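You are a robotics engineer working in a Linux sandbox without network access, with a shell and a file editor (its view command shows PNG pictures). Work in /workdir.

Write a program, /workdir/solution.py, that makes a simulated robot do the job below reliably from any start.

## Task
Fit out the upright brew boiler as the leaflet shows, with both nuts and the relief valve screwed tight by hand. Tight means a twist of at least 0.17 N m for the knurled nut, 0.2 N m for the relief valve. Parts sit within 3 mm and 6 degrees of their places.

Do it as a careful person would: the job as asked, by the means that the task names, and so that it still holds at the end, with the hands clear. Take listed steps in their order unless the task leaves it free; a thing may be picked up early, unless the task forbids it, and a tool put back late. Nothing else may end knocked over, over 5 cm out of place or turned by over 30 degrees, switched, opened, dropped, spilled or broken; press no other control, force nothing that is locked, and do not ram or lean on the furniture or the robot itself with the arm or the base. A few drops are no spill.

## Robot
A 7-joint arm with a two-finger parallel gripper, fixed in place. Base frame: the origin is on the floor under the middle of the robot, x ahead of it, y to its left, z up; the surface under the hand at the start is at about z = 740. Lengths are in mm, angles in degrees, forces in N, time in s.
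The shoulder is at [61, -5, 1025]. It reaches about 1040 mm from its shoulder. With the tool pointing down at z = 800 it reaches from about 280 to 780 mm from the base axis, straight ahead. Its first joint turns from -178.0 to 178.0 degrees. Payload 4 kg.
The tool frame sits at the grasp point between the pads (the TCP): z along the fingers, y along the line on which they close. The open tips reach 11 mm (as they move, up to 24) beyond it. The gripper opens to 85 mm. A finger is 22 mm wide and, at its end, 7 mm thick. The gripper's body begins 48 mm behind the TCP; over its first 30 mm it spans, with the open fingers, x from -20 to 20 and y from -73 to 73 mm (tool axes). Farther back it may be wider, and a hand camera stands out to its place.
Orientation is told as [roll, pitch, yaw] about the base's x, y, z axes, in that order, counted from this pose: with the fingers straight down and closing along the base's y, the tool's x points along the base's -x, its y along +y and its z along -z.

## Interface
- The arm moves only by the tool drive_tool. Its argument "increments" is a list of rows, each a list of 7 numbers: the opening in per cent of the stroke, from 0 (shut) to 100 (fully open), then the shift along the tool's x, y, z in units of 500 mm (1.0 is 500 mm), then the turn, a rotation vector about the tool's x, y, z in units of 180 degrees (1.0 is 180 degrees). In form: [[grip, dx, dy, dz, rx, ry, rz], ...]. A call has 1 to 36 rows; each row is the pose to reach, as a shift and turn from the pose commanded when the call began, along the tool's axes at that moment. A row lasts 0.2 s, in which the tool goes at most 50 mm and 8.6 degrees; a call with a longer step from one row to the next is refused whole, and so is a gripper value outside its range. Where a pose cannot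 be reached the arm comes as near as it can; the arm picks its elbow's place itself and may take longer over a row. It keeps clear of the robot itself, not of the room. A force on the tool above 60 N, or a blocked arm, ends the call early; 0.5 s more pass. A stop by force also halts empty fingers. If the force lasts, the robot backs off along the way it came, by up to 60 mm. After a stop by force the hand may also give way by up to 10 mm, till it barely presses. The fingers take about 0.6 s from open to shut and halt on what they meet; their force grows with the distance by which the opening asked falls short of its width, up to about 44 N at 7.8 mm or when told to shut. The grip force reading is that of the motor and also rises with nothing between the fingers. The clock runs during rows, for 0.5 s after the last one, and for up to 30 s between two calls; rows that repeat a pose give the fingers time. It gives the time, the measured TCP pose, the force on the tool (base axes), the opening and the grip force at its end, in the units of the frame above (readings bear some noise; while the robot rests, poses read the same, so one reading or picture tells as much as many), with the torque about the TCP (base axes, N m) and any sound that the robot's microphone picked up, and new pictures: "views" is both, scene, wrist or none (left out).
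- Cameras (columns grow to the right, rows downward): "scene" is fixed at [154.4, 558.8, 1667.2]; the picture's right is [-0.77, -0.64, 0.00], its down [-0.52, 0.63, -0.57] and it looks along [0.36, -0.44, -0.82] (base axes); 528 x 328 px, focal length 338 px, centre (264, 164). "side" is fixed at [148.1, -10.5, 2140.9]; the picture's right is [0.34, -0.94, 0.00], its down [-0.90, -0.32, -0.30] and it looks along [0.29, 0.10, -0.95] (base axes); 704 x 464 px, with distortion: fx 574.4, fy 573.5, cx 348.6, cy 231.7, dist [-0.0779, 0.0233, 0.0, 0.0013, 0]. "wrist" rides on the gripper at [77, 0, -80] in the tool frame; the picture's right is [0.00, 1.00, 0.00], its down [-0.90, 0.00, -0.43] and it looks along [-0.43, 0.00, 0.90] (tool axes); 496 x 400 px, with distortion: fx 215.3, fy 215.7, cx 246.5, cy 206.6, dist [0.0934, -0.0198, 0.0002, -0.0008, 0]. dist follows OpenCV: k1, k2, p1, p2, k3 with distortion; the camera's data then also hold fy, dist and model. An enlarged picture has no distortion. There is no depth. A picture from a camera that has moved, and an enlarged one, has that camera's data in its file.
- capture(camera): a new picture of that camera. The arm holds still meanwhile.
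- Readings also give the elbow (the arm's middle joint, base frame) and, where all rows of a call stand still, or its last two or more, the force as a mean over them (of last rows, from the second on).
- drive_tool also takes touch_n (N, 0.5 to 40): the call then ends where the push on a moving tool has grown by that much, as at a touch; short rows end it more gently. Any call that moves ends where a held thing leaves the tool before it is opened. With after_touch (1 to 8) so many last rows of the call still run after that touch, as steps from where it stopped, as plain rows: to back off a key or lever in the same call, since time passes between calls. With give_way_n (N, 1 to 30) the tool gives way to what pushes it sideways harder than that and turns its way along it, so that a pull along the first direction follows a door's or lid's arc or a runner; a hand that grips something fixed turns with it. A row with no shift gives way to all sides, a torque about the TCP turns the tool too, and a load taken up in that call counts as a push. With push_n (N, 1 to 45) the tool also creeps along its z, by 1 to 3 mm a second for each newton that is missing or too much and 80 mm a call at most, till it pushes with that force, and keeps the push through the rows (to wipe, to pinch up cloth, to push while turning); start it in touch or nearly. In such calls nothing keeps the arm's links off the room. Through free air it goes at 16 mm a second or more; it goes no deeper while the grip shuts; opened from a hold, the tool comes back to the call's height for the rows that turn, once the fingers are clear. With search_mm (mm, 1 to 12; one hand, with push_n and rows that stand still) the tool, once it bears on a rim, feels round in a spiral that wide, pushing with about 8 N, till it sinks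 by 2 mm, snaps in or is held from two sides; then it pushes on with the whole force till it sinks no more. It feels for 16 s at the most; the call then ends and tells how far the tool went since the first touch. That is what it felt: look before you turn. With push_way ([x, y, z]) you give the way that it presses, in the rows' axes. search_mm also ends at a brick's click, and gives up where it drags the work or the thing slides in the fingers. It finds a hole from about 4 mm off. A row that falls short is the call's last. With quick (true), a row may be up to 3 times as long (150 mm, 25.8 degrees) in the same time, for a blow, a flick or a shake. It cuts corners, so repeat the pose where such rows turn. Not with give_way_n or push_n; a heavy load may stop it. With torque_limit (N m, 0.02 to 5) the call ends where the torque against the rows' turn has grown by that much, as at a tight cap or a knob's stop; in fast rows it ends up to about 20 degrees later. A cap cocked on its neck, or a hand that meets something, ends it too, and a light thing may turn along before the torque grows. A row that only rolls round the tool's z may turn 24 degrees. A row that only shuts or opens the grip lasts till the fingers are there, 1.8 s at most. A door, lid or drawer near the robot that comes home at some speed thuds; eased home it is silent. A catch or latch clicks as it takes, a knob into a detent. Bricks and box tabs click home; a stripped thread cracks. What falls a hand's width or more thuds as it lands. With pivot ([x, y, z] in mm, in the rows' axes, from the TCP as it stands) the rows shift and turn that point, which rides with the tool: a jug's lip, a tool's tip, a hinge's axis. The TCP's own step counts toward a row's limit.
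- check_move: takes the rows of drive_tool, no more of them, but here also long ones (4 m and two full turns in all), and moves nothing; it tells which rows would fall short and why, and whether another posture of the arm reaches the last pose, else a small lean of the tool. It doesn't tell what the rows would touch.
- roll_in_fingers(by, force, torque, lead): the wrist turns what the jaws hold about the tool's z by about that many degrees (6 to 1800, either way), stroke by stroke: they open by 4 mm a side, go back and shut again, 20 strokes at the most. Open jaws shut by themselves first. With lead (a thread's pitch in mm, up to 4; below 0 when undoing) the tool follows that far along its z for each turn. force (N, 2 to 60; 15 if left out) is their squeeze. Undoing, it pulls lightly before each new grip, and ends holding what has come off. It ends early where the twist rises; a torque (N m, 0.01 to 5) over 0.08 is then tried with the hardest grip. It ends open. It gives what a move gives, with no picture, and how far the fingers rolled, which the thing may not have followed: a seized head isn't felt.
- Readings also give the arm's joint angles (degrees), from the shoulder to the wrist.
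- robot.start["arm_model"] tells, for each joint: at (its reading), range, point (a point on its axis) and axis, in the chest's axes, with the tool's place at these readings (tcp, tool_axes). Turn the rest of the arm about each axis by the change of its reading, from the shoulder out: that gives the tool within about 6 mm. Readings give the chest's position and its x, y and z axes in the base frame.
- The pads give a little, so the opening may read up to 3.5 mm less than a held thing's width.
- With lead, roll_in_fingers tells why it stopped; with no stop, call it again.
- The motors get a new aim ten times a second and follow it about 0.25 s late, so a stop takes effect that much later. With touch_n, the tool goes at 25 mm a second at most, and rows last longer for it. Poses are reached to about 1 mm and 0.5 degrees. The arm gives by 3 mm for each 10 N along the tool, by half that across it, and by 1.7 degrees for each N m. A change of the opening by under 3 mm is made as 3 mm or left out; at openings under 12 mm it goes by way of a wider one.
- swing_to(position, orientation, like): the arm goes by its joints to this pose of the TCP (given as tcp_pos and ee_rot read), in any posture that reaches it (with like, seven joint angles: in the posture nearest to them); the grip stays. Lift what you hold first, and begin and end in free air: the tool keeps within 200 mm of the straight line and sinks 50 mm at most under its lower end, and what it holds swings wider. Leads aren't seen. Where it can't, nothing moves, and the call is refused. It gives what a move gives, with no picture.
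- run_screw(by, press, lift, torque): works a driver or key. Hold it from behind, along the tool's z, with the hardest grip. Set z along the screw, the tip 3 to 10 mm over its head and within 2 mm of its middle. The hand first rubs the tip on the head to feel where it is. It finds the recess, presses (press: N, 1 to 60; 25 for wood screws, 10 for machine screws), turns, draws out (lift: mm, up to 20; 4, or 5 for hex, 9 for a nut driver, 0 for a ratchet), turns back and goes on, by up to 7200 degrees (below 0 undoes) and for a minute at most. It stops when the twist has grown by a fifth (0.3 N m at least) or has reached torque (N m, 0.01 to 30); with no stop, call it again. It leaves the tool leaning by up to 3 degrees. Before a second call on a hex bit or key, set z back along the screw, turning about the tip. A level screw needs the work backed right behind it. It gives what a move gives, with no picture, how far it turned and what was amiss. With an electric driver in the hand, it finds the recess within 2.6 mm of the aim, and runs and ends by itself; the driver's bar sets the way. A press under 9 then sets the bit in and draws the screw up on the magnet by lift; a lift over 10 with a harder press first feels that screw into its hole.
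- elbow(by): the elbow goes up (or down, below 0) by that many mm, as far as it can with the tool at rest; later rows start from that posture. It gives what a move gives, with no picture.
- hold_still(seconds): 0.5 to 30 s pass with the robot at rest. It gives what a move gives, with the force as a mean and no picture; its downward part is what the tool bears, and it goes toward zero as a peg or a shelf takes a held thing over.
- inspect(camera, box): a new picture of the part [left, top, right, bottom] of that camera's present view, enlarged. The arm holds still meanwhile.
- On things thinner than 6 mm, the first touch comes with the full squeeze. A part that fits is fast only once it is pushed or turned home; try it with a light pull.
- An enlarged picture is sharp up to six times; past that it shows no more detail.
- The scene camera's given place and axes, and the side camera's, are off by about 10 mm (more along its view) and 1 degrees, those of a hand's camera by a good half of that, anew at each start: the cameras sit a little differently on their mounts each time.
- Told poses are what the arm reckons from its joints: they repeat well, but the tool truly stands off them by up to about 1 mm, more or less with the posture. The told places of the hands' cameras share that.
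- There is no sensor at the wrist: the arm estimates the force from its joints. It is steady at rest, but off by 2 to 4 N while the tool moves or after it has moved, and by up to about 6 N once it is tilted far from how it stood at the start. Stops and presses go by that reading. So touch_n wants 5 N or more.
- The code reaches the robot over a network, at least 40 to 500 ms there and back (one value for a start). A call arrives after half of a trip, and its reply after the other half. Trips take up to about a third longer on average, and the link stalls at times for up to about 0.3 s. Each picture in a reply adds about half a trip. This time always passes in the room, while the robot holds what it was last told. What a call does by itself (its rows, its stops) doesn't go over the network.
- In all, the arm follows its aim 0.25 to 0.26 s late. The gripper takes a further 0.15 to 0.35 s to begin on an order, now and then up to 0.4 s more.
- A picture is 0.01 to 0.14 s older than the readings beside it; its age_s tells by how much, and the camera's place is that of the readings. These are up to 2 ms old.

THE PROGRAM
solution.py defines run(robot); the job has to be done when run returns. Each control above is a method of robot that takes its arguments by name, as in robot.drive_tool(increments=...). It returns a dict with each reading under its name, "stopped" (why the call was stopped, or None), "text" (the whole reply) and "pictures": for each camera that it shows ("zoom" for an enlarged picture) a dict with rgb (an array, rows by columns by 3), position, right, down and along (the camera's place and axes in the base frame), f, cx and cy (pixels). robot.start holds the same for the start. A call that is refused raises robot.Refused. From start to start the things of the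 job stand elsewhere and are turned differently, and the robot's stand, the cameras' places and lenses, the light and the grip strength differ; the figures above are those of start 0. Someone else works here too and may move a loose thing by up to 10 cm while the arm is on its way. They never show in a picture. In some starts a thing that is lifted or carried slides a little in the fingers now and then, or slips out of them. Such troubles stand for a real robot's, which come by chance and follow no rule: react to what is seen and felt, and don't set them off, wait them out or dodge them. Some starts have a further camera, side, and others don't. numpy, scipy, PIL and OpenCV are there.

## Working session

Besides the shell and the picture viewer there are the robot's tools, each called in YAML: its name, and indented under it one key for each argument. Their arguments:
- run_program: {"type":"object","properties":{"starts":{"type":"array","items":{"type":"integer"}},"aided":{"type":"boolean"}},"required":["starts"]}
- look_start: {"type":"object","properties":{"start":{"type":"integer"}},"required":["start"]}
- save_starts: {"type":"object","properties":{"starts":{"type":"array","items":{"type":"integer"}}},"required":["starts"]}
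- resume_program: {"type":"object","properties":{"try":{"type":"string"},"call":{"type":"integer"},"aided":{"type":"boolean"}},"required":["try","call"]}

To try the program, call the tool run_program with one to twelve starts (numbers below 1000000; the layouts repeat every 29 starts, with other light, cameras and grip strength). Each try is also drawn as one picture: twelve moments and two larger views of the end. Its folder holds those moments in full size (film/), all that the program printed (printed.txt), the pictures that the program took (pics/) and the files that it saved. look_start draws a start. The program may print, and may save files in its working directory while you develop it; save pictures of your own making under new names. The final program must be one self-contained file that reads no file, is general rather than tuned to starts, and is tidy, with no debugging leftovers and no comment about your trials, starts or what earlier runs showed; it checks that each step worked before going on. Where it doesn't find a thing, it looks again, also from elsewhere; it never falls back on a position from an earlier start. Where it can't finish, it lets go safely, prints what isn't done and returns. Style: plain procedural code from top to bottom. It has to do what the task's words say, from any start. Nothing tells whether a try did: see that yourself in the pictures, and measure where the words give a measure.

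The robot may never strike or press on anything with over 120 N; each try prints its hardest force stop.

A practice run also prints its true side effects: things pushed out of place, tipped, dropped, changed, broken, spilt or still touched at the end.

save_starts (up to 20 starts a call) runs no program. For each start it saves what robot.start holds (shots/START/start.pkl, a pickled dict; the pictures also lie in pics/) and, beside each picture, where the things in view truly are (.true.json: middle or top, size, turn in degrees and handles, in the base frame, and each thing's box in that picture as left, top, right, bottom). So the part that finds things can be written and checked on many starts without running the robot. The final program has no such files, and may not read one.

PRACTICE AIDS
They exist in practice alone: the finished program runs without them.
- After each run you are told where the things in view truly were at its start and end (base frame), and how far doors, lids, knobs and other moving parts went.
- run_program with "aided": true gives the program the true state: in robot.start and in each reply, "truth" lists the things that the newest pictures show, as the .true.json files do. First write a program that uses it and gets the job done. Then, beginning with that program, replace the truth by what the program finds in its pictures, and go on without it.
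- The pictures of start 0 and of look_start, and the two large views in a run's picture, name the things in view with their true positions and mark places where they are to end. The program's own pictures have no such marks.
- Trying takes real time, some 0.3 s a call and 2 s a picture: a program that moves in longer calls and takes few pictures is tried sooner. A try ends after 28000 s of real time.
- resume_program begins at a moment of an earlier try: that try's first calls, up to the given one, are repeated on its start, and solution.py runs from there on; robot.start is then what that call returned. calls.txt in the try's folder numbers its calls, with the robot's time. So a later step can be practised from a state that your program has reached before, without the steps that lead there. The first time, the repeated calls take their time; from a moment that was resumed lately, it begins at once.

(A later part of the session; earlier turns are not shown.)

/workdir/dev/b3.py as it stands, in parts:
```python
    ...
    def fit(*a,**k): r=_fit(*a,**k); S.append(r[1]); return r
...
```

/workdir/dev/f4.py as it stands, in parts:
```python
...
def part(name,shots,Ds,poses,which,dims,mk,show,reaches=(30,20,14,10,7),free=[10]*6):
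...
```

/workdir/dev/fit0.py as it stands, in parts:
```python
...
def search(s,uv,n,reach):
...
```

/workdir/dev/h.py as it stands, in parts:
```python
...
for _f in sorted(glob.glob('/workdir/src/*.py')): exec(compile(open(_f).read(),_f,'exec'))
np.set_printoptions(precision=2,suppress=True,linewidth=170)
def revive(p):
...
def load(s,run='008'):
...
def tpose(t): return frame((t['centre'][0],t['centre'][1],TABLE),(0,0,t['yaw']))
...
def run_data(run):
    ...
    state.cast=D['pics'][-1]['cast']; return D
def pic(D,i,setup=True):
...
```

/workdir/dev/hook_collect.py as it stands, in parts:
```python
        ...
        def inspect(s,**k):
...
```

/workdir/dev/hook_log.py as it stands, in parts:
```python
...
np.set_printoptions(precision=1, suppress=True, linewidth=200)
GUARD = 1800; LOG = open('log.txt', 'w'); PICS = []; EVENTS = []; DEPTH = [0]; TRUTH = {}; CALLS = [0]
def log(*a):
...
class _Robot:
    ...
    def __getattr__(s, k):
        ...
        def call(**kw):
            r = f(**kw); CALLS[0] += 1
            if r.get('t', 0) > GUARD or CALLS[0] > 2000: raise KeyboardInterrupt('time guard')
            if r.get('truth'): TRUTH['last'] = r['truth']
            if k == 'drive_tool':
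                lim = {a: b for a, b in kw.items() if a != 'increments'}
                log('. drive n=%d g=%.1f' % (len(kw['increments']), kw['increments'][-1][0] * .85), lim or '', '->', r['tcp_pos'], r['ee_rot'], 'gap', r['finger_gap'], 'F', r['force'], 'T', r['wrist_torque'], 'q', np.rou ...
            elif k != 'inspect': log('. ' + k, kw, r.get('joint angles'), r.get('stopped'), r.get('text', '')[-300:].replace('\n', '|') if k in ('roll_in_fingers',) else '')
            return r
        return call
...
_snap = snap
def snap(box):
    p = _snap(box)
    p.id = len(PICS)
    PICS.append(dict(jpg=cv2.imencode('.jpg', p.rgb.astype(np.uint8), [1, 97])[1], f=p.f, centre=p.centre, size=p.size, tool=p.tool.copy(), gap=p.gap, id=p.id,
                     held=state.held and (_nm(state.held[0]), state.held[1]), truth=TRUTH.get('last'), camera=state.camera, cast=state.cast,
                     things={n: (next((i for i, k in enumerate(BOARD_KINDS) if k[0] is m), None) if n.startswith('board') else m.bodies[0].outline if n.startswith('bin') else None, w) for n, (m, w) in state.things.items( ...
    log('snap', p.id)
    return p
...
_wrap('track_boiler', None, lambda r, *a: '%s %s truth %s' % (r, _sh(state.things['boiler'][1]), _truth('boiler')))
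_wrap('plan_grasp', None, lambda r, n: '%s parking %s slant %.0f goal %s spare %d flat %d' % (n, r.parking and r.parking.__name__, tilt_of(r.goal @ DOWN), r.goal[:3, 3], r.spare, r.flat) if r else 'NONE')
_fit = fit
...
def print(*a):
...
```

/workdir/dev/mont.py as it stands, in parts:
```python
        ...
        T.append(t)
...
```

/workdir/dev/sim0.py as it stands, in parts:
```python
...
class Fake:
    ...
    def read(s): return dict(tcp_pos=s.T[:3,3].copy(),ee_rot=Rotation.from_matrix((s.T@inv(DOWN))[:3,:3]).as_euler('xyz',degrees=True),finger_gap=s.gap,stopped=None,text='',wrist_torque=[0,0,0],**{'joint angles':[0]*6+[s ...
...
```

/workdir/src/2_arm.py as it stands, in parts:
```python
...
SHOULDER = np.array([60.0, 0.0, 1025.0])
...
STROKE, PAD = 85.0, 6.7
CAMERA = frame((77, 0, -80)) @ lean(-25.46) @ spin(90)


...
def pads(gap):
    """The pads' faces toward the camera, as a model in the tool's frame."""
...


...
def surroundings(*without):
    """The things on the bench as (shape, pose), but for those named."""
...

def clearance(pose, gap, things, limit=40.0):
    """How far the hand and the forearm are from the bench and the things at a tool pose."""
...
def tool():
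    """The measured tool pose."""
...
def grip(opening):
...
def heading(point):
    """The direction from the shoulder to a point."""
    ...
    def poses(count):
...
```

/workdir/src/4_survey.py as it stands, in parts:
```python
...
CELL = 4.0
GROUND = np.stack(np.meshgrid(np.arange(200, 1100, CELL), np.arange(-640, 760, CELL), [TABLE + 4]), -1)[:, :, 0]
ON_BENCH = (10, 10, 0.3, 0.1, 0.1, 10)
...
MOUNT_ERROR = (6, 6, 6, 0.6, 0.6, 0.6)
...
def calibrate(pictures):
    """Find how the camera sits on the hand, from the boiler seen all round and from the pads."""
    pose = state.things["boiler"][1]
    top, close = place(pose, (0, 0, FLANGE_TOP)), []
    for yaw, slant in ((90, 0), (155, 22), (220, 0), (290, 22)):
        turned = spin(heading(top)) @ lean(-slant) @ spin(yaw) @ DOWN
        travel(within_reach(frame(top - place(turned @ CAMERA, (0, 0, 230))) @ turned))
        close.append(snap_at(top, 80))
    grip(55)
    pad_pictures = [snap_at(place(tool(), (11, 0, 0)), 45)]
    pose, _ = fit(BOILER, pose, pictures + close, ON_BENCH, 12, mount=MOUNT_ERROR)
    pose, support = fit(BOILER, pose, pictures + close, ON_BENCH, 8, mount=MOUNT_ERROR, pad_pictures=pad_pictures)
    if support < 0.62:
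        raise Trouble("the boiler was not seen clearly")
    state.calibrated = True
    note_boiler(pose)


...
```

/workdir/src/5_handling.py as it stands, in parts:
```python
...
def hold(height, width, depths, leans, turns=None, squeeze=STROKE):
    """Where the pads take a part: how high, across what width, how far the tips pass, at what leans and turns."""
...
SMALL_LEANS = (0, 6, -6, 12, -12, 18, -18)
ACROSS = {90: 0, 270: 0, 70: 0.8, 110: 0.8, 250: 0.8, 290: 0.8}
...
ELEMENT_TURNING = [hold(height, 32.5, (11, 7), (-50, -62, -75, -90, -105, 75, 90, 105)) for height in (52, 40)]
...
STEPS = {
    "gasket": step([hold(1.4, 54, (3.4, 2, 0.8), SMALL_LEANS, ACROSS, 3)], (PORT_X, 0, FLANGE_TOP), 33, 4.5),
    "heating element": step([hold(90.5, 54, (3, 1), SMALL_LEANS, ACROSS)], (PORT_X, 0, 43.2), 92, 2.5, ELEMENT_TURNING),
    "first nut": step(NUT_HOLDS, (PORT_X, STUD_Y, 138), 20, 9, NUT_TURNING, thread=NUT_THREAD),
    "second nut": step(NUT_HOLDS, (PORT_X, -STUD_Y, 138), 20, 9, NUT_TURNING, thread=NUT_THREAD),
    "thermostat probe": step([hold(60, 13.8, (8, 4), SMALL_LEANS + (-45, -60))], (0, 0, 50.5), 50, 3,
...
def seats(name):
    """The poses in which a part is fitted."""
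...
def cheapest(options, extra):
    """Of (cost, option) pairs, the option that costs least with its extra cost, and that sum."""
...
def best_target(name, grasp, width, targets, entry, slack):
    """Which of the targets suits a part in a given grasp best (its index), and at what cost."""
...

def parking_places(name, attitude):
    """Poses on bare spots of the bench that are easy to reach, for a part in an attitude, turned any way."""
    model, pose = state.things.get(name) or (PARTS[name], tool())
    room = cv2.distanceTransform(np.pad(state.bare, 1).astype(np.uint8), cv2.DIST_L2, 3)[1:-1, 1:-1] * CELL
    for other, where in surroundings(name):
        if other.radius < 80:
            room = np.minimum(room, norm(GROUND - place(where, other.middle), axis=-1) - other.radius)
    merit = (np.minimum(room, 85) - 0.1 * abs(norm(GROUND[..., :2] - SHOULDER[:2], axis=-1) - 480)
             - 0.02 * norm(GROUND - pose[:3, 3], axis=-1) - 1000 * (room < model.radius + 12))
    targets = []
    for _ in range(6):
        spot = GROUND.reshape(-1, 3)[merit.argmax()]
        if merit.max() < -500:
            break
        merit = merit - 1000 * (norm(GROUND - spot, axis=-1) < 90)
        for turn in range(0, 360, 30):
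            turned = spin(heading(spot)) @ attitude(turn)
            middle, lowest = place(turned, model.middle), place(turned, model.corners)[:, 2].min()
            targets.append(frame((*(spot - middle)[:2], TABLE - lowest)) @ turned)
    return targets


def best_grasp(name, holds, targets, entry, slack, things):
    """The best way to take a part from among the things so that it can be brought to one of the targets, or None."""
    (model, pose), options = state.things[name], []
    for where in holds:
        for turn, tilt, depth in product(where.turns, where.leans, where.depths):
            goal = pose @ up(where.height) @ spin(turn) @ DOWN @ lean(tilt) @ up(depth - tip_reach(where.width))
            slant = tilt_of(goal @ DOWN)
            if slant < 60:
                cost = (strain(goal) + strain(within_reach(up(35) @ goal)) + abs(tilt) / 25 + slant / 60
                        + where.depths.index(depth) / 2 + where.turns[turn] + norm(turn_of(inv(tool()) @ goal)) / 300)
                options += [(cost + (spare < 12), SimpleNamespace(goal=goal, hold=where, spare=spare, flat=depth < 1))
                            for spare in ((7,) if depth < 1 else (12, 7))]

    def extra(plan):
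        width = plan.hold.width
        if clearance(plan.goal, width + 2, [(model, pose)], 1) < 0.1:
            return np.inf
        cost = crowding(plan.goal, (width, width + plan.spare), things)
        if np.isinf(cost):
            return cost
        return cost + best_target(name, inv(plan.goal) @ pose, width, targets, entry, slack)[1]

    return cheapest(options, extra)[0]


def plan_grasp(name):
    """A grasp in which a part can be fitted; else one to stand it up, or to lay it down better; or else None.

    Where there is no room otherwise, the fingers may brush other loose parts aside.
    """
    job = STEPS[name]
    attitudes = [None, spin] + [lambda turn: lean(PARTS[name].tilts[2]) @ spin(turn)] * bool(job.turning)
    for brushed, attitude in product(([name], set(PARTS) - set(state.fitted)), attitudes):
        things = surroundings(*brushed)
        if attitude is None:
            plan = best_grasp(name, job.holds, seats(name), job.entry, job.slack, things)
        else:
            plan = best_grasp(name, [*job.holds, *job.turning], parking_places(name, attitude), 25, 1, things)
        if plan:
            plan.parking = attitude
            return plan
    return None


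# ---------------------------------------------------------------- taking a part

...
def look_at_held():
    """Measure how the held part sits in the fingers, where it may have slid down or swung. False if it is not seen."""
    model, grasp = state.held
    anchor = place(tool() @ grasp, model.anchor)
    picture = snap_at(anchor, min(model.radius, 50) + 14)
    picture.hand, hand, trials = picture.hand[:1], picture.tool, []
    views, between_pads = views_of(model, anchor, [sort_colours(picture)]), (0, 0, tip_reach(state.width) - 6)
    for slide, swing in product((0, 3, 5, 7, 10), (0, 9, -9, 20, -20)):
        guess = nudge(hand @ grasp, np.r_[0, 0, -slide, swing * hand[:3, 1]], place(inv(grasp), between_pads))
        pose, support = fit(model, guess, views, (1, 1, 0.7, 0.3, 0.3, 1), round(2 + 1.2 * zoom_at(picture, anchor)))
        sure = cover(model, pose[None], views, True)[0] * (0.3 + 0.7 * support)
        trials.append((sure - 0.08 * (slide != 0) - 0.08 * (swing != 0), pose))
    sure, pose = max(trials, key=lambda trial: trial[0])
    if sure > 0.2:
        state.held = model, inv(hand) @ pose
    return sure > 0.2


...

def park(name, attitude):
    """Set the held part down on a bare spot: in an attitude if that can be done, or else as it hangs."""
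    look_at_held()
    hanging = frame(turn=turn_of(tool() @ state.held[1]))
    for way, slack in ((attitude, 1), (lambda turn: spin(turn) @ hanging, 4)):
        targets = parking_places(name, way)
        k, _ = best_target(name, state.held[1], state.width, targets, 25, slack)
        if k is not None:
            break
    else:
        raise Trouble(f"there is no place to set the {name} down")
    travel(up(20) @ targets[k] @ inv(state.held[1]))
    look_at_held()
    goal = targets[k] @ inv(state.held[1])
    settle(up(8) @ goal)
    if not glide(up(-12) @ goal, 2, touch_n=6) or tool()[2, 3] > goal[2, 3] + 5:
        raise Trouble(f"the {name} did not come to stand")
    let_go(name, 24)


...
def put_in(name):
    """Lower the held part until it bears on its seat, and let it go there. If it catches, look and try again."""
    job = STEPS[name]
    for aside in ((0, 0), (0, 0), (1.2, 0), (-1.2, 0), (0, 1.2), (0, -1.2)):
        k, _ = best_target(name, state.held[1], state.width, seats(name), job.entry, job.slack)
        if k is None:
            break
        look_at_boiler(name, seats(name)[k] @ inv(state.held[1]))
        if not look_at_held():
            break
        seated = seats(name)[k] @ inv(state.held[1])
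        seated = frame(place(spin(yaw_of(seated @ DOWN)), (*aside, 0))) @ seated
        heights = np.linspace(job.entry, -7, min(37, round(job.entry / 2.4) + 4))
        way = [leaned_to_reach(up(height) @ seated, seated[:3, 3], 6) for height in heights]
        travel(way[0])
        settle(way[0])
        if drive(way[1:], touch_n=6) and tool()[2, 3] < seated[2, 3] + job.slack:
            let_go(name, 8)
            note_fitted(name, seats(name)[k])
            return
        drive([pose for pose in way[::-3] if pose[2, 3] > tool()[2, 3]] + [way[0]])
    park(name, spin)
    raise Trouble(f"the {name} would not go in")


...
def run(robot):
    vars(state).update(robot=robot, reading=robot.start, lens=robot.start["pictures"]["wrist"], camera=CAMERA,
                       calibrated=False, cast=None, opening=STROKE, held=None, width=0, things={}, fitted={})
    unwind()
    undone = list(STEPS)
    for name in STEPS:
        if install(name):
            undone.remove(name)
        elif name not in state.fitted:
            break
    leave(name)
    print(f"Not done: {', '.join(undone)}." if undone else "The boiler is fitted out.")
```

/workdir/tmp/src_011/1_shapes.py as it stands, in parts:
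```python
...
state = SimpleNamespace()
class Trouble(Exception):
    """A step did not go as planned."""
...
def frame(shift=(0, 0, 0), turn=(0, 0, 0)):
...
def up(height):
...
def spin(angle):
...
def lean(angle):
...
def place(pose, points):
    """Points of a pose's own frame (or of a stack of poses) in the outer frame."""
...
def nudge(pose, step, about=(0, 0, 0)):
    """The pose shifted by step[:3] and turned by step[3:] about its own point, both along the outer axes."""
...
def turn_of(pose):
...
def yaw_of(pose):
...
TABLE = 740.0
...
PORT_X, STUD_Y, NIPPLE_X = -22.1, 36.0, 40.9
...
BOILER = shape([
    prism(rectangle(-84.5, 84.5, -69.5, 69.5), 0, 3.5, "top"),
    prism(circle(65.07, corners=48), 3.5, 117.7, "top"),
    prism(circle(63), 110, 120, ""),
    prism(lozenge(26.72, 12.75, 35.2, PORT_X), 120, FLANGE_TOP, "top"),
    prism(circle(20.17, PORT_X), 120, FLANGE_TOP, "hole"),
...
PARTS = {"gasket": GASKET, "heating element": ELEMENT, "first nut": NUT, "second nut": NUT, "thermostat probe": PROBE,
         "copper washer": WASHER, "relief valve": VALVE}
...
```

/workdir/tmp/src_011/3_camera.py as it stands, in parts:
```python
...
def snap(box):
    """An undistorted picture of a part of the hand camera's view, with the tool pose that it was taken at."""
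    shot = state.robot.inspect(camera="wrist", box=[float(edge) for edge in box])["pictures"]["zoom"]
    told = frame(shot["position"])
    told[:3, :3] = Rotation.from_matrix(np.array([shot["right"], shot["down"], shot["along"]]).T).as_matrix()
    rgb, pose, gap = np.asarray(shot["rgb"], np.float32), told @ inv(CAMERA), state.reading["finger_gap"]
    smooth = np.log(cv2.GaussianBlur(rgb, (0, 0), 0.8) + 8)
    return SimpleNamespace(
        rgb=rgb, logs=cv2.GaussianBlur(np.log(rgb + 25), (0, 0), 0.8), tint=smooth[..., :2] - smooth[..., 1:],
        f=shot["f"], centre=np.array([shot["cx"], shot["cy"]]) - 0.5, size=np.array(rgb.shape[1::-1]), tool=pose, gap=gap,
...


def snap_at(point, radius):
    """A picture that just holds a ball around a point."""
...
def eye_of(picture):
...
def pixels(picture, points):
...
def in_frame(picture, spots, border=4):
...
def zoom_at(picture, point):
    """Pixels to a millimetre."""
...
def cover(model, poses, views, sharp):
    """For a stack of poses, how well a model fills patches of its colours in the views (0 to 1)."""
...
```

```bash
cd /workdir && python3 - <<'EOF'
s=open('src/4_survey.py').read()
old=s[s.index('    grip(55)\n'):s.index('    if support < 0.62:\n        raise Trouble("the boiler was not seen clearly")')]
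new='''    grip(55)
    own = snap_at(place(tool(), (11, 0, 0)), 45)
    own.hand = []
    pose, _ = fit(BOILER, pose, pictures + close, ON_BENCH, 12, mount=MOUNT_ERROR)
    seen, _ = max((fit(pads(own.gap), own.tool @ up(z), [own], (3, 3, 3, 0.01, 0.01, 0.01)) for z in (0, -3, 3, -6, 6)),
                  key=lambda entry: entry[1])
    state.camera = inv(seen) @ eye_of(own)
    pose, support = fit(BOILER, pose, pictures + close, ON_BENCH, 12, mount=MOUNT_ERROR, pad_pictures=[own])
'''
s=s.replace(old,new).replace('if support < 0.62:','if support < 0.6:')
open('src/4_survey.py','w').write(s)
s=open('src/5_handling.py').read()
old=s[s.index('    for slide, swing in product((0, 3, 5, 7, 10)'):s.index('    sure, pose = max(trials, key=lambda trial: trial[0])\n    if sure > 0.2')]
new='''    changes = [*product((0, 3, 5, 7, 10), (0, 9, -9, 20, -20), [0]), *product((0, 3, 6), [0], (5, -5, 10, -10))]
    for slide, swing, twist in changes:
        step = np.r_[0, 0, -slide, swing * hand[:3, 1]]
        guess = nudge(hand @ grasp, step, place(inv(grasp), between_pads)) @ spin(twist)
        pose, support = fit(model, guess, views, (1, 1, 0.7, 0.3, 0.3, 1), round(2 + 1.2 * zoom_at(picture, anchor)))
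        sure = cover(model, pose[None], views, True)[0] * (0.3 + 0.7 * support)
        trials.append((sure - 0.08 * (slide != 0) - 0.08 * (swing != 0) - 0.04 * (twist != 0), pose))
'''
s=s.replace(old,new).replace('where it may have slid down or swung. False if it is not seen.','where it may have slid or turned. False if it is not seen.')
s=s.replace('step([hold(90.5, 54, (3, 1), SMALL_LEANS, ACROSS)], (PORT_X, 0, 43.2), 92, 2.5, ELEMENT_TURNING)','step([hold(90.5, 54, (7, 4, 1), SMALL_LEANS, ACROSS)], (PORT_X, 0, 43.2), 92, 5,\n                            ELEMENT_TURNING)')
open('src/5_handling.py','w').write(s)
EOF
python3 dev/b3.py 0 012_start15 012_start19 & (python3 dev/b3.py 1 012_start0 012_start9 011_start3 > tmp/b.txt); wait; cat tmp/b.txt; cat dev/v3.py; dev/lg.sh 012_start0 "> take relief" 125 230 | grep -v "snap\|  n=[0-9]* g=[0-9.]*  ->"
```

```text
012_start15 found [-0.11  1.02  0.  ] 0.1 sup 0.84 [ 3.58 11.39  1.45  0.11 -0.82 -0.45] cpu 10
      calibrated [-0.19  0.95 -0.59] 0.2 sup 0.78 [ 2.56  5.96  2.67 -0.77 -0.54 -0.31] was [ 2.64  6.84  1.07 -0.72 -0.57 -0.27]
012_start19 found [ 0.38 -1.2   0.01] 0.3 sup 0.82 [ 3.29 -4.89  2.8  -0.02  0.92 -0.02] cpu 7
      calibrated [-0.43 -1.23 -0.31] 0.3 sup 0.84 [ 6.01 -4.46  3.87  0.06  0.57 -0.09] was [ 5.9  -4.6   3.87 -0.03  0.6  -0.17]
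012_start0 found [-0.17 -0.12 -0.01] 0.1 sup 0.73 [-2.16 -2.01  8.66  0.49 -0.47 -0.01] cpu 10
      calibrated [-0.42 -0.76 -0.69] -0.1 sup 0.77 [-3.67 -4.98 11.22  0.21 -0.22  0.2 ] was [-3.69 -5.06 11.24  0.15 -0.2   0.21]
012_start9 found [-0.1  -0.33 -0.  ] 0.2 sup 0.81 [  2.     3.95 -10.78   0.11  -0.45   0.27] cpu 11
      calibrated [ 0.91  0.16 -0.66] 0.1 sup 0.85 [ 1.98  3.05 -9.59  0.14 -0.54  0.11] was [ 1.98  3.06 -9.59  0.14 -0.54  0.11]
011_start3 found [-1.06 -1.13 -0.  ] 0.4 sup 0.87 [-4.98 -0.39 -3.25  0.1   0.18 -0.66] cpu 9
      calibrated [-1.24 -1.44 -0.86] 0.5 sup 0.89 [-5.41 -2.09 -2.06 -0.1   0.25 -0.56] was [-5.4  -2.09 -2.06 -0.1   0.25 -0.56]
exec(open('/workdir/dev/h.py').read())
# score tables of slide/swing hypotheses on held pictures
import re
for run in sys.argv[1:]:
    D=run_data(run); L=open('runs/%s/log.txt'%run).read().split('\n')
    ids=[int(L[k-2].split()[-1]) for k,l in enumerate(L) if 'held moved' in l]
    for i in ids:
        p=pic(D,i); d=D['pics'][i]; model=PARTS[d['held'][0]]; grasp=d['held'][1]
        p.hand=p.hand[:1]; sort_colours(p); hand=p.tool; now=hand@grasp
        views=views_of(model,place(now,model.anchor),[p]); reach=round(2+1.2*zoom_at(p,place(now,model.anchor)))
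        about=place(inv(grasp),(0,0,tip_reach(p.gap)-6)); t0=time.time(); out=[]
        for slide,swing in [(s,0) for s in (-6,-3,0,2,4,6,9)]+[(0,w) for w in (8,-8,18,-18)]:
            pose,sup=fit(model,nudge(now,np.r_[0,0,-slide,swing*hand[:3,1]],about),views,(1,1,.7,.3,.3,1),reach)
            out.append('%2.0f/%2.0f'%(100*cover(model,pose[None],views,True)[0],100*sup))
        print(run,i,d['held'][0][-6:],' '.join(out[:2]),'|',out[2],'|',' '.join(out[3:7]),'||',' '.join(out[7:]),'%.1fs'%(time.time()-t0),flush=True)
 620.4 #308   > take relief valve
 620.4 #308     < plan_grasp relief valve parking <lambda> slant 15 goal [587.2  11.5 777.9] spare 12 flat 0 cpu 2.7
 632.2 #312     < locate relief valve [585.5   0.3 760.3] yaw 136.8 tilt 93.5 sure 0.56 truth [([586.0, 0.0, 760.0], -164.0, 93)] cpu 1.3
 632.2 #312     < plan_grasp relief valve parking <lambda> slant 16 goal [587.1  12.5 777.8] spare 12 flat 0 cpu 2.6
 632.2 #312     > pick relief valve
 640.6 #316       n=5 g=35.0 {'touch_n': 8} -> [587.1, 12.8, 777.4] [15.3, 3.6, 106.6] gap 35.6 F [-0.3, 0.0, 1.7]  
 644.9 #318     > park relief valve
 644.9 #319       held moved True [-0.2 -0.2  1.1] [ 0.1  0.  -0.3] world [585.2   0.1 795.1] yaw 137.1 tilt 93.4 truth [([586.0, 0.0, 796.0], -163.0, 92)]
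 649.4 #321       held moved True [-0.1  0.   0.3] [ 0.1 -0.1 -0. ] world [444.4  84.6 771.8] yaw 42.3 tilt 92.6 truth [([445.0, 84.0, 773.0], 102.0, 92)]
 651.1 #323       n=10 g=0.0 {'touch_n': 6} -> [455.8, 81.3, 770.0] [14.9, 3.4, 12.1] gap 22.4 F [-1.7, 0.2, 1.7] row 7: TOUCH
 657.0 #326     < plan_grasp relief valve parking <lambda> slant 15 goal [455.8  81.3 770.5] spare 12 flat 0 cpu 0.9
 661.2 #330     < locate relief valve [443.2  83.6 752.4] yaw 42.8 tilt 93.2 sure 0.59 truth [([444.0, 84.0, 752.0], 102.0, 93)] cpu 1.3
 661.2 #330     < plan_grasp relief valve parking <lambda> slant 15 goal [455.4  80.9 771.5] spare 12 flat 0 cpu 1.4
 661.2 #330     > pick relief valve
 667.8 #334       n=5 g=35.0 {'touch_n': 8} -> [455.4, 81.0, 771.6] [14.7, 3.3, 12.6] gap 35.2 F [-0.4, -0.6, 1.5]  
 671.9 #336     > park relief valve
 671.9 #337       held moved True [ 0.2 -0.   0.9] [ 0.2 -0.1 -0.2] world [443.3  83.5 787.4] yaw 42.8 tilt 93.0 truth [([443.0, 83.0, 788.0], 103.0, 92)]
 685.0 #340       held moved True [-0.2  0.1  0.4] [ 0.1  0.1 -0.1] world [443.5  83.8 774.2] yaw 12.2 tilt 92.8 truth [([443.0, 84.0, 775.0], 103.0, 92)]
 686.6 #342       n=10 g=0.0 {'touch_n': 6} -> [454.3, 92.6, 774.0] [-15.0, 3.1, 11.9] gap 22.0 F [0.5, 1.4, 1.1] row 7: TOUCH
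 692.9 #345     < plan_grasp relief valve parking <lambda> slant 15 goal [454.2  91.9 771.2] spare 12 flat 0 cpu 1.8
 698.0 #349     < locate relief valve [446.2  77.9 752.8] yaw 44.5 tilt 94.2 sure 0.56 truth [([446.0, 79.0, 752.0], 105.0, 93)] cpu 1.3
 698.0 #349     < plan_grasp relief valve parking <lambda> slant 18 goal [453.5  74.5 771.4] spare 12 flat 0 cpu 1.3
 698.0 #349     > pick relief valve
 715.2 #354       n=5 g=35.0 {'touch_n': 8} -> [454.3, 75.2, 771.4] [15.1, -10.1, 10.3] gap 35.6 F [0.9, -0.4, -2.3]  
 719.3 #356     > park relief valve
 719.3 #357       held moved True [-0.3  0.7  1. ] [ 0.2 -0.   0.4] world [446.5  78.5 787.2] yaw 44.2 tilt 93.9 truth [([446.0, 78.0, 788.0], 103.0, 92)]
 723.3 #359       held moved True [-0.2  0.   0.7] [ 0.  -0.2  0.4] world [ 479.3 -232.5  771.5] yaw 0.3 tilt 92.7 truth [([479.0, -233.0, 773.0], 60.0, 91)]
 724.9 #361       n=10 g=0.0 {'touch_n': 6} -> [483.0, -239.9, 771.1] [15.4, -11.2, -32.3] gap 22.4 F [0.8, 0.0, 1.2] row 7: TOUCH
 730.9 #364     < plan_grasp relief valve parking spin slant 18 goal [ 494.4 -239.8  768.4] spare 12 flat 0 cpu 0.2
 739.0 #368     < locate relief valve [ 478.7 -232.2  752.5] yaw 0.9 tilt 93.3 sure 0.61 truth [([479.0, -232.0, 752.0], 61.0, 93)] cpu 0.9
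 739.0 #368     < plan_grasp relief valve parking spin slant 33 goal [ 496.6 -242.2  767.7] spare 12 flat 0 cpu 0.2
 739.0 #368     > pick relief valve
 744.1 #372       n=5 g=35.0 {'touch_n': 8} -> [496.3, -243.0, 767.3] [-0.3, -33.5, 150.8] gap 35.2 F [-1.4, -1.4, -0.6]  
 748.4 #374     > park relief valve
 748.4 #375       held moved True [0.  0.6 0.8] [0.  0.1 0. ] world [ 478.4 -231.9  786.5] yaw 0.4 tilt 93.2 truth [([479.0, -232.0, 787.0], 60.0, 93)]
 754.3 #377       held moved True [0.  0.1 0.1] [-0.2  0.1  0.2] world [ 520.9 -316.8  785.3] yaw 85.2 tilt 0.4 truth [([521.0, -317.0, 786.0], 145.0, 0)]
 755.8 #379       n=11 g=0.0 {'touch_n': 6} -> [510.3, -329.2, 784.7] [0.1, 59.8, -124.0] gap 22.9 F [-0.7, -0.7, 0.8] row 8: TOUCH
 762.0 #382   PRINT Trouble with the relief valve: the relief valve would not stand up.
 762.0 #382   > recover 
 765.0 #384   > survey relief valve
```

```bash
cd /workdir && python3 - <<'EOF'
import pickle,numpy as np
np.set_printoptions(precision=3,suppress=True,linewidth=200)
for s in range(20):
    w=pickle.load(open('shots/%d/start.pkl'%s,'rb')); p=w['pictures']['wrist']
    print(s,p['rgb'].shape,{k:np.round(v,3).tolist() if k!='model' else v for k,v in p.items() if k in('f','fy','cx','cy','dist','model')},np.round(p['along'],3),np.round(np.array(p['position'])-w['tcp_pos'],1),w['ee_rot'])
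EOF
cat > dev/b7.py <<'EOF'
exec(open('/workdir/dev/h.py').read())
run=sys.argv[1]; D=run_data(run); d=eval(sys.argv[3])
for i in eval(sys.argv[2]):
    p=pic(D,i); state.camera=CAMERA@frame(d[:3],d[3:])
    ts=[t for t in p.truth or [] if 'boiler' in t['name']]
    if not ts or not in_frame(p,pixels(p,np.array(ts[0]['centre']))): continue
    T=tpose(ts[0]); q,s=fit(BOILER,T,[p],(5,5,5,.01,.01,2),12)
    print(i,'f %.1f'%p.f,p.centre,'px',pixels(p,np.array(ts[0]['centre'])),'d',(q-T)[:3,3],'%.1f sup %.2f'%(yaw_of(inv(T)@q),s))
EOF
python3 dev/b7.py 012_start15 "list(range(0,10))+list(range(90,105))" "[2.82,9.79,1.74,-0.09,-0.65,-0.24]"
```

```text
0 (400, 496, 3) {'f': 215.3, 'cx': 246.5, 'cy': 206.6, 'fy': 215.7, 'dist': [0.093, -0.02, 0.0, -0.001, 0.0], 'model': 'radial'} [ 0.429 -0.002 -0.903] [-76.9  -0.1  79.7] [0.0, 0.0, 0.0]
1 (400, 496, 3) {'f': 215.3, 'cx': 246.5, 'cy': 206.6, 'fy': 215.7, 'dist': [0.093, -0.02, 0.0, -0.001, 0.0], 'model': 'radial'} [ 0.43   0.    -0.903] [-76.9  -0.1  79.7] [0.1, 0.0, -0.1]
2 (400, 496, 3) {'f': 215.3, 'cx': 246.5, 'cy': 206.6, 'fy': 215.7, 'dist': [0.093, -0.02, 0.0, -0.001, 0.0], 'model': 'radial'} [ 0.431 -0.002 -0.902] [-76.9  -0.1  79.7] [0.0, 0.0, -0.1]
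3 (400, 496, 3) {'f': 215.3, 'cx': 246.5, 'cy': 206.6, 'fy': 215.7, 'dist': [0.093, -0.02, 0.0, -0.001, 0.0], 'model': 'radial'} [ 0.429 -0.002 -0.903] [-76.7  -0.1  79.9] [-0.1, 0.1, 0.0]
4 (400, 496, 3) {'f': 215.3, 'cx': 246.5, 'cy': 206.6, 'fy': 215.7, 'dist': [0.093, -0.02, 0.0, -0.001, 0.0], 'model': 'radial'} [ 0.434 -0.002 -0.901] [-77.1   0.5  79.6] [-0.2, -0.2, -0.1]
5 (400, 496, 3) {'f': 215.3, 'cx': 246.5, 'cy': 206.6, 'fy': 215.7, 'dist': [0.093, -0.02, 0.0, -0.001, 0.0], 'model': 'radial'} [ 0.43   0.001 -0.903] [-76.6  -0.2  79.8] [0.0, 0.0, -0.1]
6 (400, 496, 3) {'f': 215.3, 'cx': 246.5, 'cy': 206.6, 'fy': 215.7, 'dist': [0.093, -0.02, 0.0, -0.001, 0.0], 'model': 'radial'} [ 0.429  0.    -0.903] [-77.    0.2  79.9] [0.0, 0.0, 0.0]
7 (400, 496, 3) {'f': 215.3, 'cx': 246.5, 'cy': 206.6, 'fy': 215.7, 'dist': [0.093, -0.02, 0.0, -0.001, 0.0], 'model': 'radial'} [ 0.433  0.002 -0.902] [-76.8  -0.5  79.6] [0.1, -0.1, 0.2]
8 (400, 496, 3) {'f': 215.3, 'cx': 246.5, 'cy': 206.6, 'fy': 215.7, 'dist': [0.093, -0.02, 0.0, -0.001, 0.0], 'model': 'radial'} [ 0.431  0.002 -0.902] [-77.   -0.1  79.7] [0.1, -0.1, 0.0]
9 (400, 496, 3) {'f': 215.3, 'cx': 246.5, 'cy': 206.6, 'fy': 215.7, 'dist': [0.093, -0.02, 0.0, -0.001, 0.0], 'model': 'radial'} [ 0.43  -0.001 -0.903] [-76.9   0.1  79.7] [-0.1, 0.0, -0.1]
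10 (400, 496, 3) {'f': 215.3, 'cx': 246.5, 'cy': 206.6, 'fy': 215.7, 'dist': [0.093, -0.02, 0.0, -0.001, 0.0], 'model': 'radial'} [ 0.432 -0.    -0.902] [-77.2  -0.1  79.6] [0.0, -0.1, -0.1]
11 (400, 496, 3) {'f': 215.3, 'cx': 246.5, 'cy': 206.6, 'fy': 215.7, 'dist': [0.093, -0.02, 0.0, -0.001, 0.0], 'model': 'radial'} [ 0.43  -0.002 -0.903] [-76.6   0.2  79.9] [0.0, 0.0, -0.1]
12 (400, 496, 3) {'f': 215.3, 'cx': 246.5, 'cy': 206.6, 'fy': 215.7, 'dist': [0.093, -0.02, 0.0, -0.001, 0.0], 'model': 'radial'} [ 0.432 -0.    -0.902] [-77.3   0.1  79.8] [-0.1, -0.1, 0.0]
13 (400, 496, 3) {'f': 215.3, 'cx': 246.5, 'cy': 206.6, 'fy': 215.7, 'dist': [0.093, -0.02, 0.0, -0.001, 0.0], 'model': 'radial'} [ 0.431  0.001 -0.902] [-76.9   0.1  79.9] [0.0, 0.0, 0.0]
14 (400, 496, 3) {'f': 215.3, 'cx': 246.5, 'cy': 206.6, 'fy': 215.7, 'dist': [0.093, -0.02, 0.0, -0.001, 0.0], 'model': 'radial'} [ 0.431  0.002 -0.902] [-77.   -0.2  79.8] [0.2, 0.0, -0.1]
15 (400, 496, 3) {'f': 215.3, 'cx': 246.5, 'cy': 206.6, 'fy': 215.7, 'dist': [0.093, -0.02, 0.0, -0.001, 0.0], 'model': 'radial'} [ 0.43   0.001 -0.903] [-79.2  -0.3  78.7] [0.1, 0.0, -0.1]
16 (400, 496, 3) {'f': 215.3, 'cx': 246.5, 'cy': 206.6, 'fy': 215.7, 'dist': [0.093, -0.02, 0.0, -0.001, 0.0], 'model': 'radial'} [ 0.43   0.002 -0.903] [-77.    0.1  79.9] [0.0, 0.0, -0.1]
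17 (400, 496, 3) {'f': 215.3, 'cx': 246.5, 'cy': 206.6, 'fy': 215.7, 'dist': [0.093, -0.02, 0.0, -0.001, 0.0], 'model': 'radial'} [ 0.43  -0.001 -0.903] [-77.    0.1  79.7] [0.0, 0.0, 0.0]
18 (400, 496, 3) {'f': 215.3, 'cx': 246.5, 'cy': 206.6, 'fy': 215.7, 'dist': [0.093, -0.02, 0.0, -0.001, 0.0], 'model': 'radial'} [ 0.432 -0.003 -0.902] [-76.9   0.   79.5] [0.0, 0.0, -0.1]
19 (400, 496, 3) {'f': 215.3, 'cx': 246.5, 'cy': 206.6, 'fy': 215.7, 'dist': [0.093, -0.02, 0.0, -0.001, 0.0], 'model': 'radial'} [ 0.429 -0.002 -0.903] [-76.7   0.7  79.8] [0.0, 0.1, -0.2]
1 f 307.1 [245.1 273.7] px [339.   123.21] d [ 1.35  0.9  -2.34] 0.2 sup 0.89
2 f 307.1 [245.1 273.7] px [281.15 280.09] d [ 0.85 -0.28 -1.46] 0.4 sup 0.80
3 f 307.1 [245.1 273.7] px [215.06 376.05] d [-0.56  0.3  -0.64] -0.4 sup 0.88
6 f 307.1 [245.1 273.7] px [369.95   9.37] d [0.49 0.55 0.38] 0.5 sup 0.91
7 f 307.1 [245.1 273.7] px [284.02 191.3 ] d [-0.59  1.66 -4.46] 0.2 sup 0.86
8 f 307.1 [245.1 273.7] px [252.2  318.94] d [ 0.03  2.66 -2.98] 0.1 sup 0.71
91 f 307.1 [245.1 273.7] px [452.76  56.89] d [ 1.35  1.34 -2.27] 0.1 sup 0.91
92 f 307.1 [245.1 273.7] px [373.42 257.28] d [ 0.55  0.35 -0.77] -0.1 sup 0.82
93 f 307.1 [245.1 273.7] px [290.99 370.12] d [-1.82  2.39  2.66] -1.1 sup 0.84
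97 f 307.1 [245.1 273.7] px [379.23 162.34] d [-0.76  0.76 -0.47] -0.1 sup 0.86
98 f 307.1 [245.1 273.7] px [319.99 293.66] d [-0.86  1.89 -2.21] 0.1 sup 0.81
99 f 307.1 [245.1 273.7] px [283.25 381.74] d [-0.95  2.97 -2.21] -0.0 sup 0.83
100 f 570.2 [248.  223.3] px [247.55 160.57] d [0.15 0.83 0.41] -0.0 sup 0.94
101 f 572.0 [249.9 223. ] px [266.12 196.1 ] d [0.06 0.51 0.7 ] -0.2 sup 0.96
102 f 572.0 [246.3 220.7] px [250.73 162.  ] d [-0.09  0.65  0.72] -0.2 sup 0.85
103 f 570.5 [245.8 224.5] px [209.89 152.84] d [0.34 0.58 0.2 ] -0.3 sup 0.80
104 f 444.9 [256.5 136.8] px [228.41  80.71] d [0.33 0.55 0.24] -0.2 sup 0.84
```

```bash
cd /workdir && cat > dev/b8.py <<'EOF'
exec(open('/workdir/dev/h.py').read())
import re
for run in sys.argv[1:]:
    D=run_data(run); L=open('runs/%s/log.txt'%run).read().split('\n'); out=[]
    for l in L:
        m=re.search(r'-> (\[[^]]*\]) (\[[^]]*\])',l)
        if m: state.reading=dict(tcp_pos=eval(m[1]),ee_rot=eval(m[2]))
        m=re.search(r'snap (\d+)',l)
        if m: d=inv(tool())@D['pics'][int(m[1])]['tool']; out.append(np.r_[d[:3,3],turn_of(d)])
    out=np.array(out); print(run,len(out),out.mean(0),out.std(0),abs(out-out.mean(0)).max(0))
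EOF
python3 dev/b8.py 012_start15 012_start19 012_start8 012_start0 012_start11; python3 - <<'EOF'
import pickle
w=pickle.load(open('/workdir/shots/15/start.pkl','rb')); print({k:v for k,v in w['pictures']['wrist'].items() if k!='rgb'}); print(w['text'][:1500])
EOF
```

```text
012_start15 179 [ 2.01  0.05  1.21 -0.01 -0.01 -0.06] [0.24 0.24 0.26 0.08 0.06 0.06] [0.71 1.19 1.04 0.17 0.14 0.5 ]
012_start19 91 [-0.23 -0.04  0.1  -0.01 -0.01  0.  ] [0.24 0.24 0.3  0.04 0.06 0.04] [0.75 0.7  1.52 0.18 0.14 0.11]
012_start8 87 [-0.24 -0.01  0.13 -0.01 -0.02 -0.02] [0.25 0.19 0.22 0.06 0.07 0.04] [0.7  0.6  0.63 0.12 0.17 0.1 ]
012_start0 167 [-0.18 -0.03  0.13 -0.   -0.01  0.02] [0.21 0.19 0.22 0.07 0.06 0.04] [0.84 0.63 0.89 0.13 0.13 0.08]
012_start11 97 [-0.17  0.01  0.15 -0.01  0.01 -0.01] [0.31 0.22 0.29 0.05 0.1  0.05] [0.74 0.98 0.94 0.11 0.22 0.17]
{'position': array([ 297.9,  263.1, 1218.5]), 'right': array([0.001 , 1.    , 0.0014]), 'down': array([ 0.903 , -0.0015,  0.4296]), 'along': array([ 4.296e-01,  9.000e-04, -9.031e-01]), 'f': 215.3, 'cx': 246.5, 'cy': 206.6, 'fy': 215.7, 'dist': array([ 0.0934, -0.0198,  0.0002, -0.0008,  0.    ]), 'model': 'radial', 'age_s': 0.036}
t: 0.0
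tcp_pos: [377.1, 263.4, 1139.8]
ee_rot: [0.1, 0.0, -0.1]
force: [0.0, 0.0, 0.0]
wrist_torque: [0.0, 0.0, 0.0]
finger_gap: 85.3
gripper_force: 0.0
joint angles: [37.6, 13.5, -2.6, 73.7, 0.5, 92.7, 139.8]
elbow: [141.0, 55.9, 1434.0]
chest position: [-0.1, -0.0, 1024.8]
chest axes: [[1.0, -0.0004, 0.0], [0.0004, 1.0, 0.0], [0.0, 0.0, 1.0]]
```

```bash
cd /workdir && python3 - <<'EOF'
s=open('src/3_camera.py').read()
old=s[s.index('    shot = state.robot.inspect('):s.index('    smooth = np.log(')]
new='''    state.reading = {**state.reading, **state.robot.inspect(camera="wrist", box=[float(edge) for edge in box])}
    shot, pose, gap = state.reading["pictures"]["zoom"], tool(), state.reading["finger_gap"]
    rgb = np.asarray(shot["rgb"], np.float32)
'''
s=s.replace(old,new)
s=s.replace('''def snap(box):''','''def told_mount(lens):
    """Where the camera is said to sit on the hand."""
    axes = Rotation.from_matrix(np.transpose([lens["right"], lens["down"], lens["along"]]))
    return inv(tool()) @ frame(lens["position"], axes.as_rotvec(degrees=True))


def snap(box):''')
open('src/3_camera.py','w').write(s)
s=open('src/2_arm.py').read()
s=s.replace('CAMERA = frame((77, 0, -80)) @ lean(-25.46) @ spin(90)\n','')
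open('src/2_arm.py','w').write(s)
s=open('src/4_survey.py').read()
s=s.replace('place(turned @ CAMERA, (0, 0, 230))','place(turned @ state.camera, (0, 0, 230))')
open('src/4_survey.py','w').write(s)
for f in ('dev/h.py',):
    s=open(f).read(); s=s.replace("np.set_printoptions(precision=2","CAMERA = frame((77, 0, -80)) @ lean(-25.46) @ spin(90)\nnp.set_printoptions(precision=2"); open(f,'w').write(s)
s=open('dev/hook_log.py').read(); s=s.replace("GUARD = 1800;","CAMERA = frame((77, 0, -80)) @ lean(-25.46) @ spin(90)\nGUARD = 1700;").replace("elif k != 'inspect': log('. ' + k, kw, r.get('joint angles'), r.get('stopped'), r.get('text', '')[-300:].replace('\\n', '|') if k in ('roll_in_fingers',) else '')","elif k != 'inspect': log('. ' + k, kw, r.get('tcp_pos'), r.get('ee_rot'), r.get('joint angles'), 'F', r.get('force'), r.get('stopped'), r.get('fingers rolled', ''), r.get('strokes', ''), [l for l in r['text'].split('\\n') if 'ound' in l] or '')\n            elif not PICS: log('inspect keys', list(r))"); open('dev/hook_log.py','w').write(s)

s=open('src/5_handling.py').read()
a=s.index('def parking_places('); b=s.index('    for where in holds:')
s=s[:a]+'''def parking_spots(name):
    """Bare spots of the bench that are easy to reach and have room for a part."""
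    room = cv2.distanceTransform(np.pad(state.bare, 1).astype(np.uint8), cv2.DIST_L2, 3)[1:-1, 1:-1] * CELL
    for other, where in surroundings(name):
        if other.radius < 80:
            room = np.minimum(room, norm(GROUND - place(where, other.middle), axis=-1) - other.radius)
    merit = (np.minimum(room, 100) - 0.1 * abs(norm(GROUND[..., :2] - SHOULDER[:2], axis=-1) - 480)
             - 1000 * (room < PARTS[name].radius + 12))
    spots = []
    while len(spots) < 7 and merit.max() > -500:
        spots.append(GROUND.reshape(-1, 3)[merit.argmax()])
        merit = merit - 1000 * (norm(GROUND - spots[-1], axis=-1) < 90)
    return spots


def parked(model, spots, attitude=spin):
    """Poses of a part on spots of the bench, in an attitude that is a function of a free turn."""
    targets = []
    for spot, turn in product(spots, range(0, 360, 30)):
        turned = spin(heading(spot)) @ attitude(turn)
        middle, lowest = place(turned, model.middle), place(turned, model.corners)[:, 2].min()
        targets.append(frame((*(spot - middle)[:2], TABLE - lowest)) @ turned)
    return targets


def best_grasp(name, pose, things, parking=None):
    """The best way to take a part from among the things, to fit it or else to park it in one of some poses."""
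    job, options = STEPS[name], []
    if parking is None:
        holds, aim = job.holds, (seats(name), job.entry, job.slack)
    else:
        holds, aim = [*job.holds, *job.turning], (parking, 25, 1)
'''+s[b:]
s=s.replace('''                options += [(cost + (spare < 12), SimpleNamespace(goal=goal, hold=where, spare=spare, flat=depth < 1))
                            for spare in ((7,) if depth < 1 else (12, 7))]
''','''                for spare in (7,) if depth < 1 else (12, 7):
                    plan = SimpleNamespace(goal=goal, hold=where, spare=spare, flat=depth < 1, parking=parking)
                    options.append((cost + (spare < 12), plan))
''')
s=s.replace('if clearance(plan.goal, width + 2, [(model, pose)], 1) < 0.1:','if clearance(plan.goal, width + 2, [(PARTS[name], pose)], 1) < 0.1:')
s=s.replace('width, targets, entry, slack)[1]\n\n    return cheapest(options, extra)[0]','width, *aim)[1]\n\n    return cheapest(options, extra)[0]')
a=s.index('    job = STEPS[name]\n    attitudes ='); b=s.index('# ---------------------------------------------------------------- taking a part')
s=s[:a]+'''    (model, pose), spots = state.things[name], parking_spots(name)
    upright = parked(model, spots)

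    def lying(turn):
        return lean(model.tilts[2]) @ spin(turn)

    for brushed in ([name], set(PARTS) - set(state.fitted)):
        things = surroundings(*brushed)
        plan = best_grasp(name, pose, things) or best_grasp(name, pose, things, upright)
        if not plan and STEPS[name].turning:
            good = [spot for spot in spots if best_grasp(name, parked(model, [spot], lying)[0], things, upright)]
            plan = best_grasp(name, pose, things, parked(model, good, lying))
        if plan:
            return plan
    return None


'''+s[b:]
old=s[s.index('def park(name, attitude):'):s.index('    else:\n        raise Trouble(f"there is no place')]
new='''def park(name, poses=None):
    """Set the held part down on the bench: in one of some poses (or upright) if that can be done, else as it hangs."""
    look_at_held()
    model, spots, hanging = PARTS[name], parking_spots(name), frame(turn=turn_of(tool() @ state.held[1]))
    as_it_hangs = parked(model, spots, lambda turn: spin(turn) @ hanging)
    for targets, slack in ((poses or parked(model, spots), 1), (as_it_hangs, 4)):
        k, _ = best_target(name, state.held[1], state.width, targets, 25, slack)
        if k is not None:
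            break
'''
s=s.replace(old,new).replace('park(name, spin)','park(name)')
s=s.replace('''    vars(state).update(robot=robot, reading=robot.start, lens=robot.start["pictures"]["wrist"], camera=CAMERA,
                       calibrated=False, cast=None, opening=STROKE, held=None, width=0, things={}, fitted={})
''','''    vars(state).update(robot=robot, reading=robot.start, lens=robot.start["pictures"]["wrist"], calibrated=False,
                       cast=None, opening=STROKE, held=None, width=0, things={}, fitted={})
    state.camera = told_mount(state.lens)
''')
open('src/5_handling.py','w').write(s)
EOF
sed -i "s/r.parking and r.parking.__name__/r.parking and 'tilt %.0f' % tilt_of(r.parking[0])/" dev/hook_log.py
sed -n 60,100p dev/sim0.py; grep -n -B12 "did not close" runs/012_start14/log.txt | grep -v snap | sed -E 's/\. drive //; s/ T \[[^]]*\]//; s/ q \[[^]]*\]//' | cut -c1-220; grep -n "locate first nut" runs/012_start14/log.txt | cut -c1-220 | tail -5
```

```text
        state.things={'boiler':keep['boiler']}; calibrate([]); state.things=keep
        for name in STEPS:
            take(name); put_in(name)
            if STEPS[name].thread:
                run_,tilt=strokes(name); L.append('[%d/%d]'%(7.83*(len(run_)-1),tilt)); travel(within_reach(run_[0]@up(-25))); settle(run_[0]); turn_hand(ramp(0,-7.8*(len(run_)-1),7.9),tilt); draw_back(30)
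            m,seat=state.things[name]; o=heading(seat[:3,3])+180; two_pictures(place(seat,m.anchor),min(m.radius,50),spin(o+np.clip(wrap(yaw_of(tool()@DOWN)-o),-100,100))@DOWN)
    except (Trouble,AssertionError) as e: L.append('FAIL %s %r @%s'%(name,e,[f.name for f in traceback.extract_tb(e.__traceback__)][1:]))
    pickle.dump((state.things,state.bare,R.T,GOAL,state.held,R.gap),open('tmp/fail%d.pkl'%s,'wb'))
    print(s,'%.0fs cpu %.0f'%(R.t,time.time()-t0),' '.join(L),flush=True)
926-1719.9 #750     n=22 g=33.0  -> [430.6, 189.0, 825.0] [0.6, 14.9, -155.2] gap 33.1 F [0.4, 1.2, 2.1]  
928-1725.1 #752     n=4 g=33.0  -> [510.9, 224.3, 847.6] [1.0, 14.6, -154.6] gap 33.1 F [-1.1, 0.5, 0.6]  
930-1726.8 #753     < locate first nut [534.2 234.2 753.7] yaw -174.3 tilt 39.2 sure 0.52 truth [([638.0, 51.0, 884.0], -127.0, 0), ([532.0, 233.0, 752.0], 38.0, 37)] cpu 0.3
931-1726.8 #753     < plan_grasp second nut parking None slant 11 goal [530.9 232.4 773.2] spare 12 flat 0 cpu 0.1
932-1726.8 #753     > pick second nut
933-1726.8 #754       n=1 g=36.0  -> [510.7, 224.0, 847.6] [1.0, 14.7, -154.6] gap 36.5 F [-0.7, 0.4, 0.5]  
934-1728.6 #755       n=3 g=36.0  -> [526.0, 230.1, 798.7] [-1.3, 11.0, -159.2] gap 36.5 F [-0.2, -0.2, 0.5]  
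935-1729.9 #756       n=2 g=36.0  -> [527.5, 230.9, 790.8] [-1.3, 11.1, -159.1] gap 36.5 F [0.0, 0.1, 1.2]  
936-1730.8 #757       n=5 g=36.0 {'touch_n': 8} -> [531.2, 232.6, 773.8] [-0.8, 11.2, -159.1] gap 36.5 F [-0.1, 0.4, 2.1]  
937-1732.4 #758       n=1 g=0.0  -> [531.2, 232.7, 773.7] [-0.7, 11.2, -159.0] gap 0.0 F [-0.1, 0.5, 2.0]  
938:1733.6 #758   PRINT Trouble with the second nut: the fingers did not close on the second nut.
686:1260.6 #553     < locate first nut [533.4 234.1 752.3] yaw -175.3 tilt 43.7 sure 0.73 truth [([638.0, 51.0, 884.0], -122.0, 0), ([532.0, 233.0, 752.0], 38.0, 37)] cpu 0.7
815:1486.6 #659     < locate first nut [533.4 234.  752.4] yaw -139.7 tilt 42.8 sure 0.74 truth [([638.0, 51.0, 884.0], -125.0, 0), ([532.0, 233.0, 752.0], 38.0, 37)] cpu 0.7
930:1726.8 #753     < locate first nut [534.2 234.2 753.7] yaw -174.3 tilt 39.2 sure 0.52 truth [([638.0, 51.0, 884.0], -127.0, 0), ([532.0, 233.0, 752.0], 38.0, 37)] cpu 0.3
967:1764.4 #781     < locate first nut [516.3 184.4 746. ] yaw 6.4 tilt 0.0 sure 0.84 truth [([638.0, 51.0, 884.0], -127.0, 0), ([515.0, 184.0, 746.0], -61.0, 0)] cpu 0.9
989:1784.1 #785     < locate first nut [517.2 184.3 746.3] yaw 4.8 tilt 0.0 sure 0.62 truth [([638.0, 51.0, 884.0], -127.0, 0), ([515.0, 184.0, 746.0], -61.0, 0)] cpu 0.3
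```

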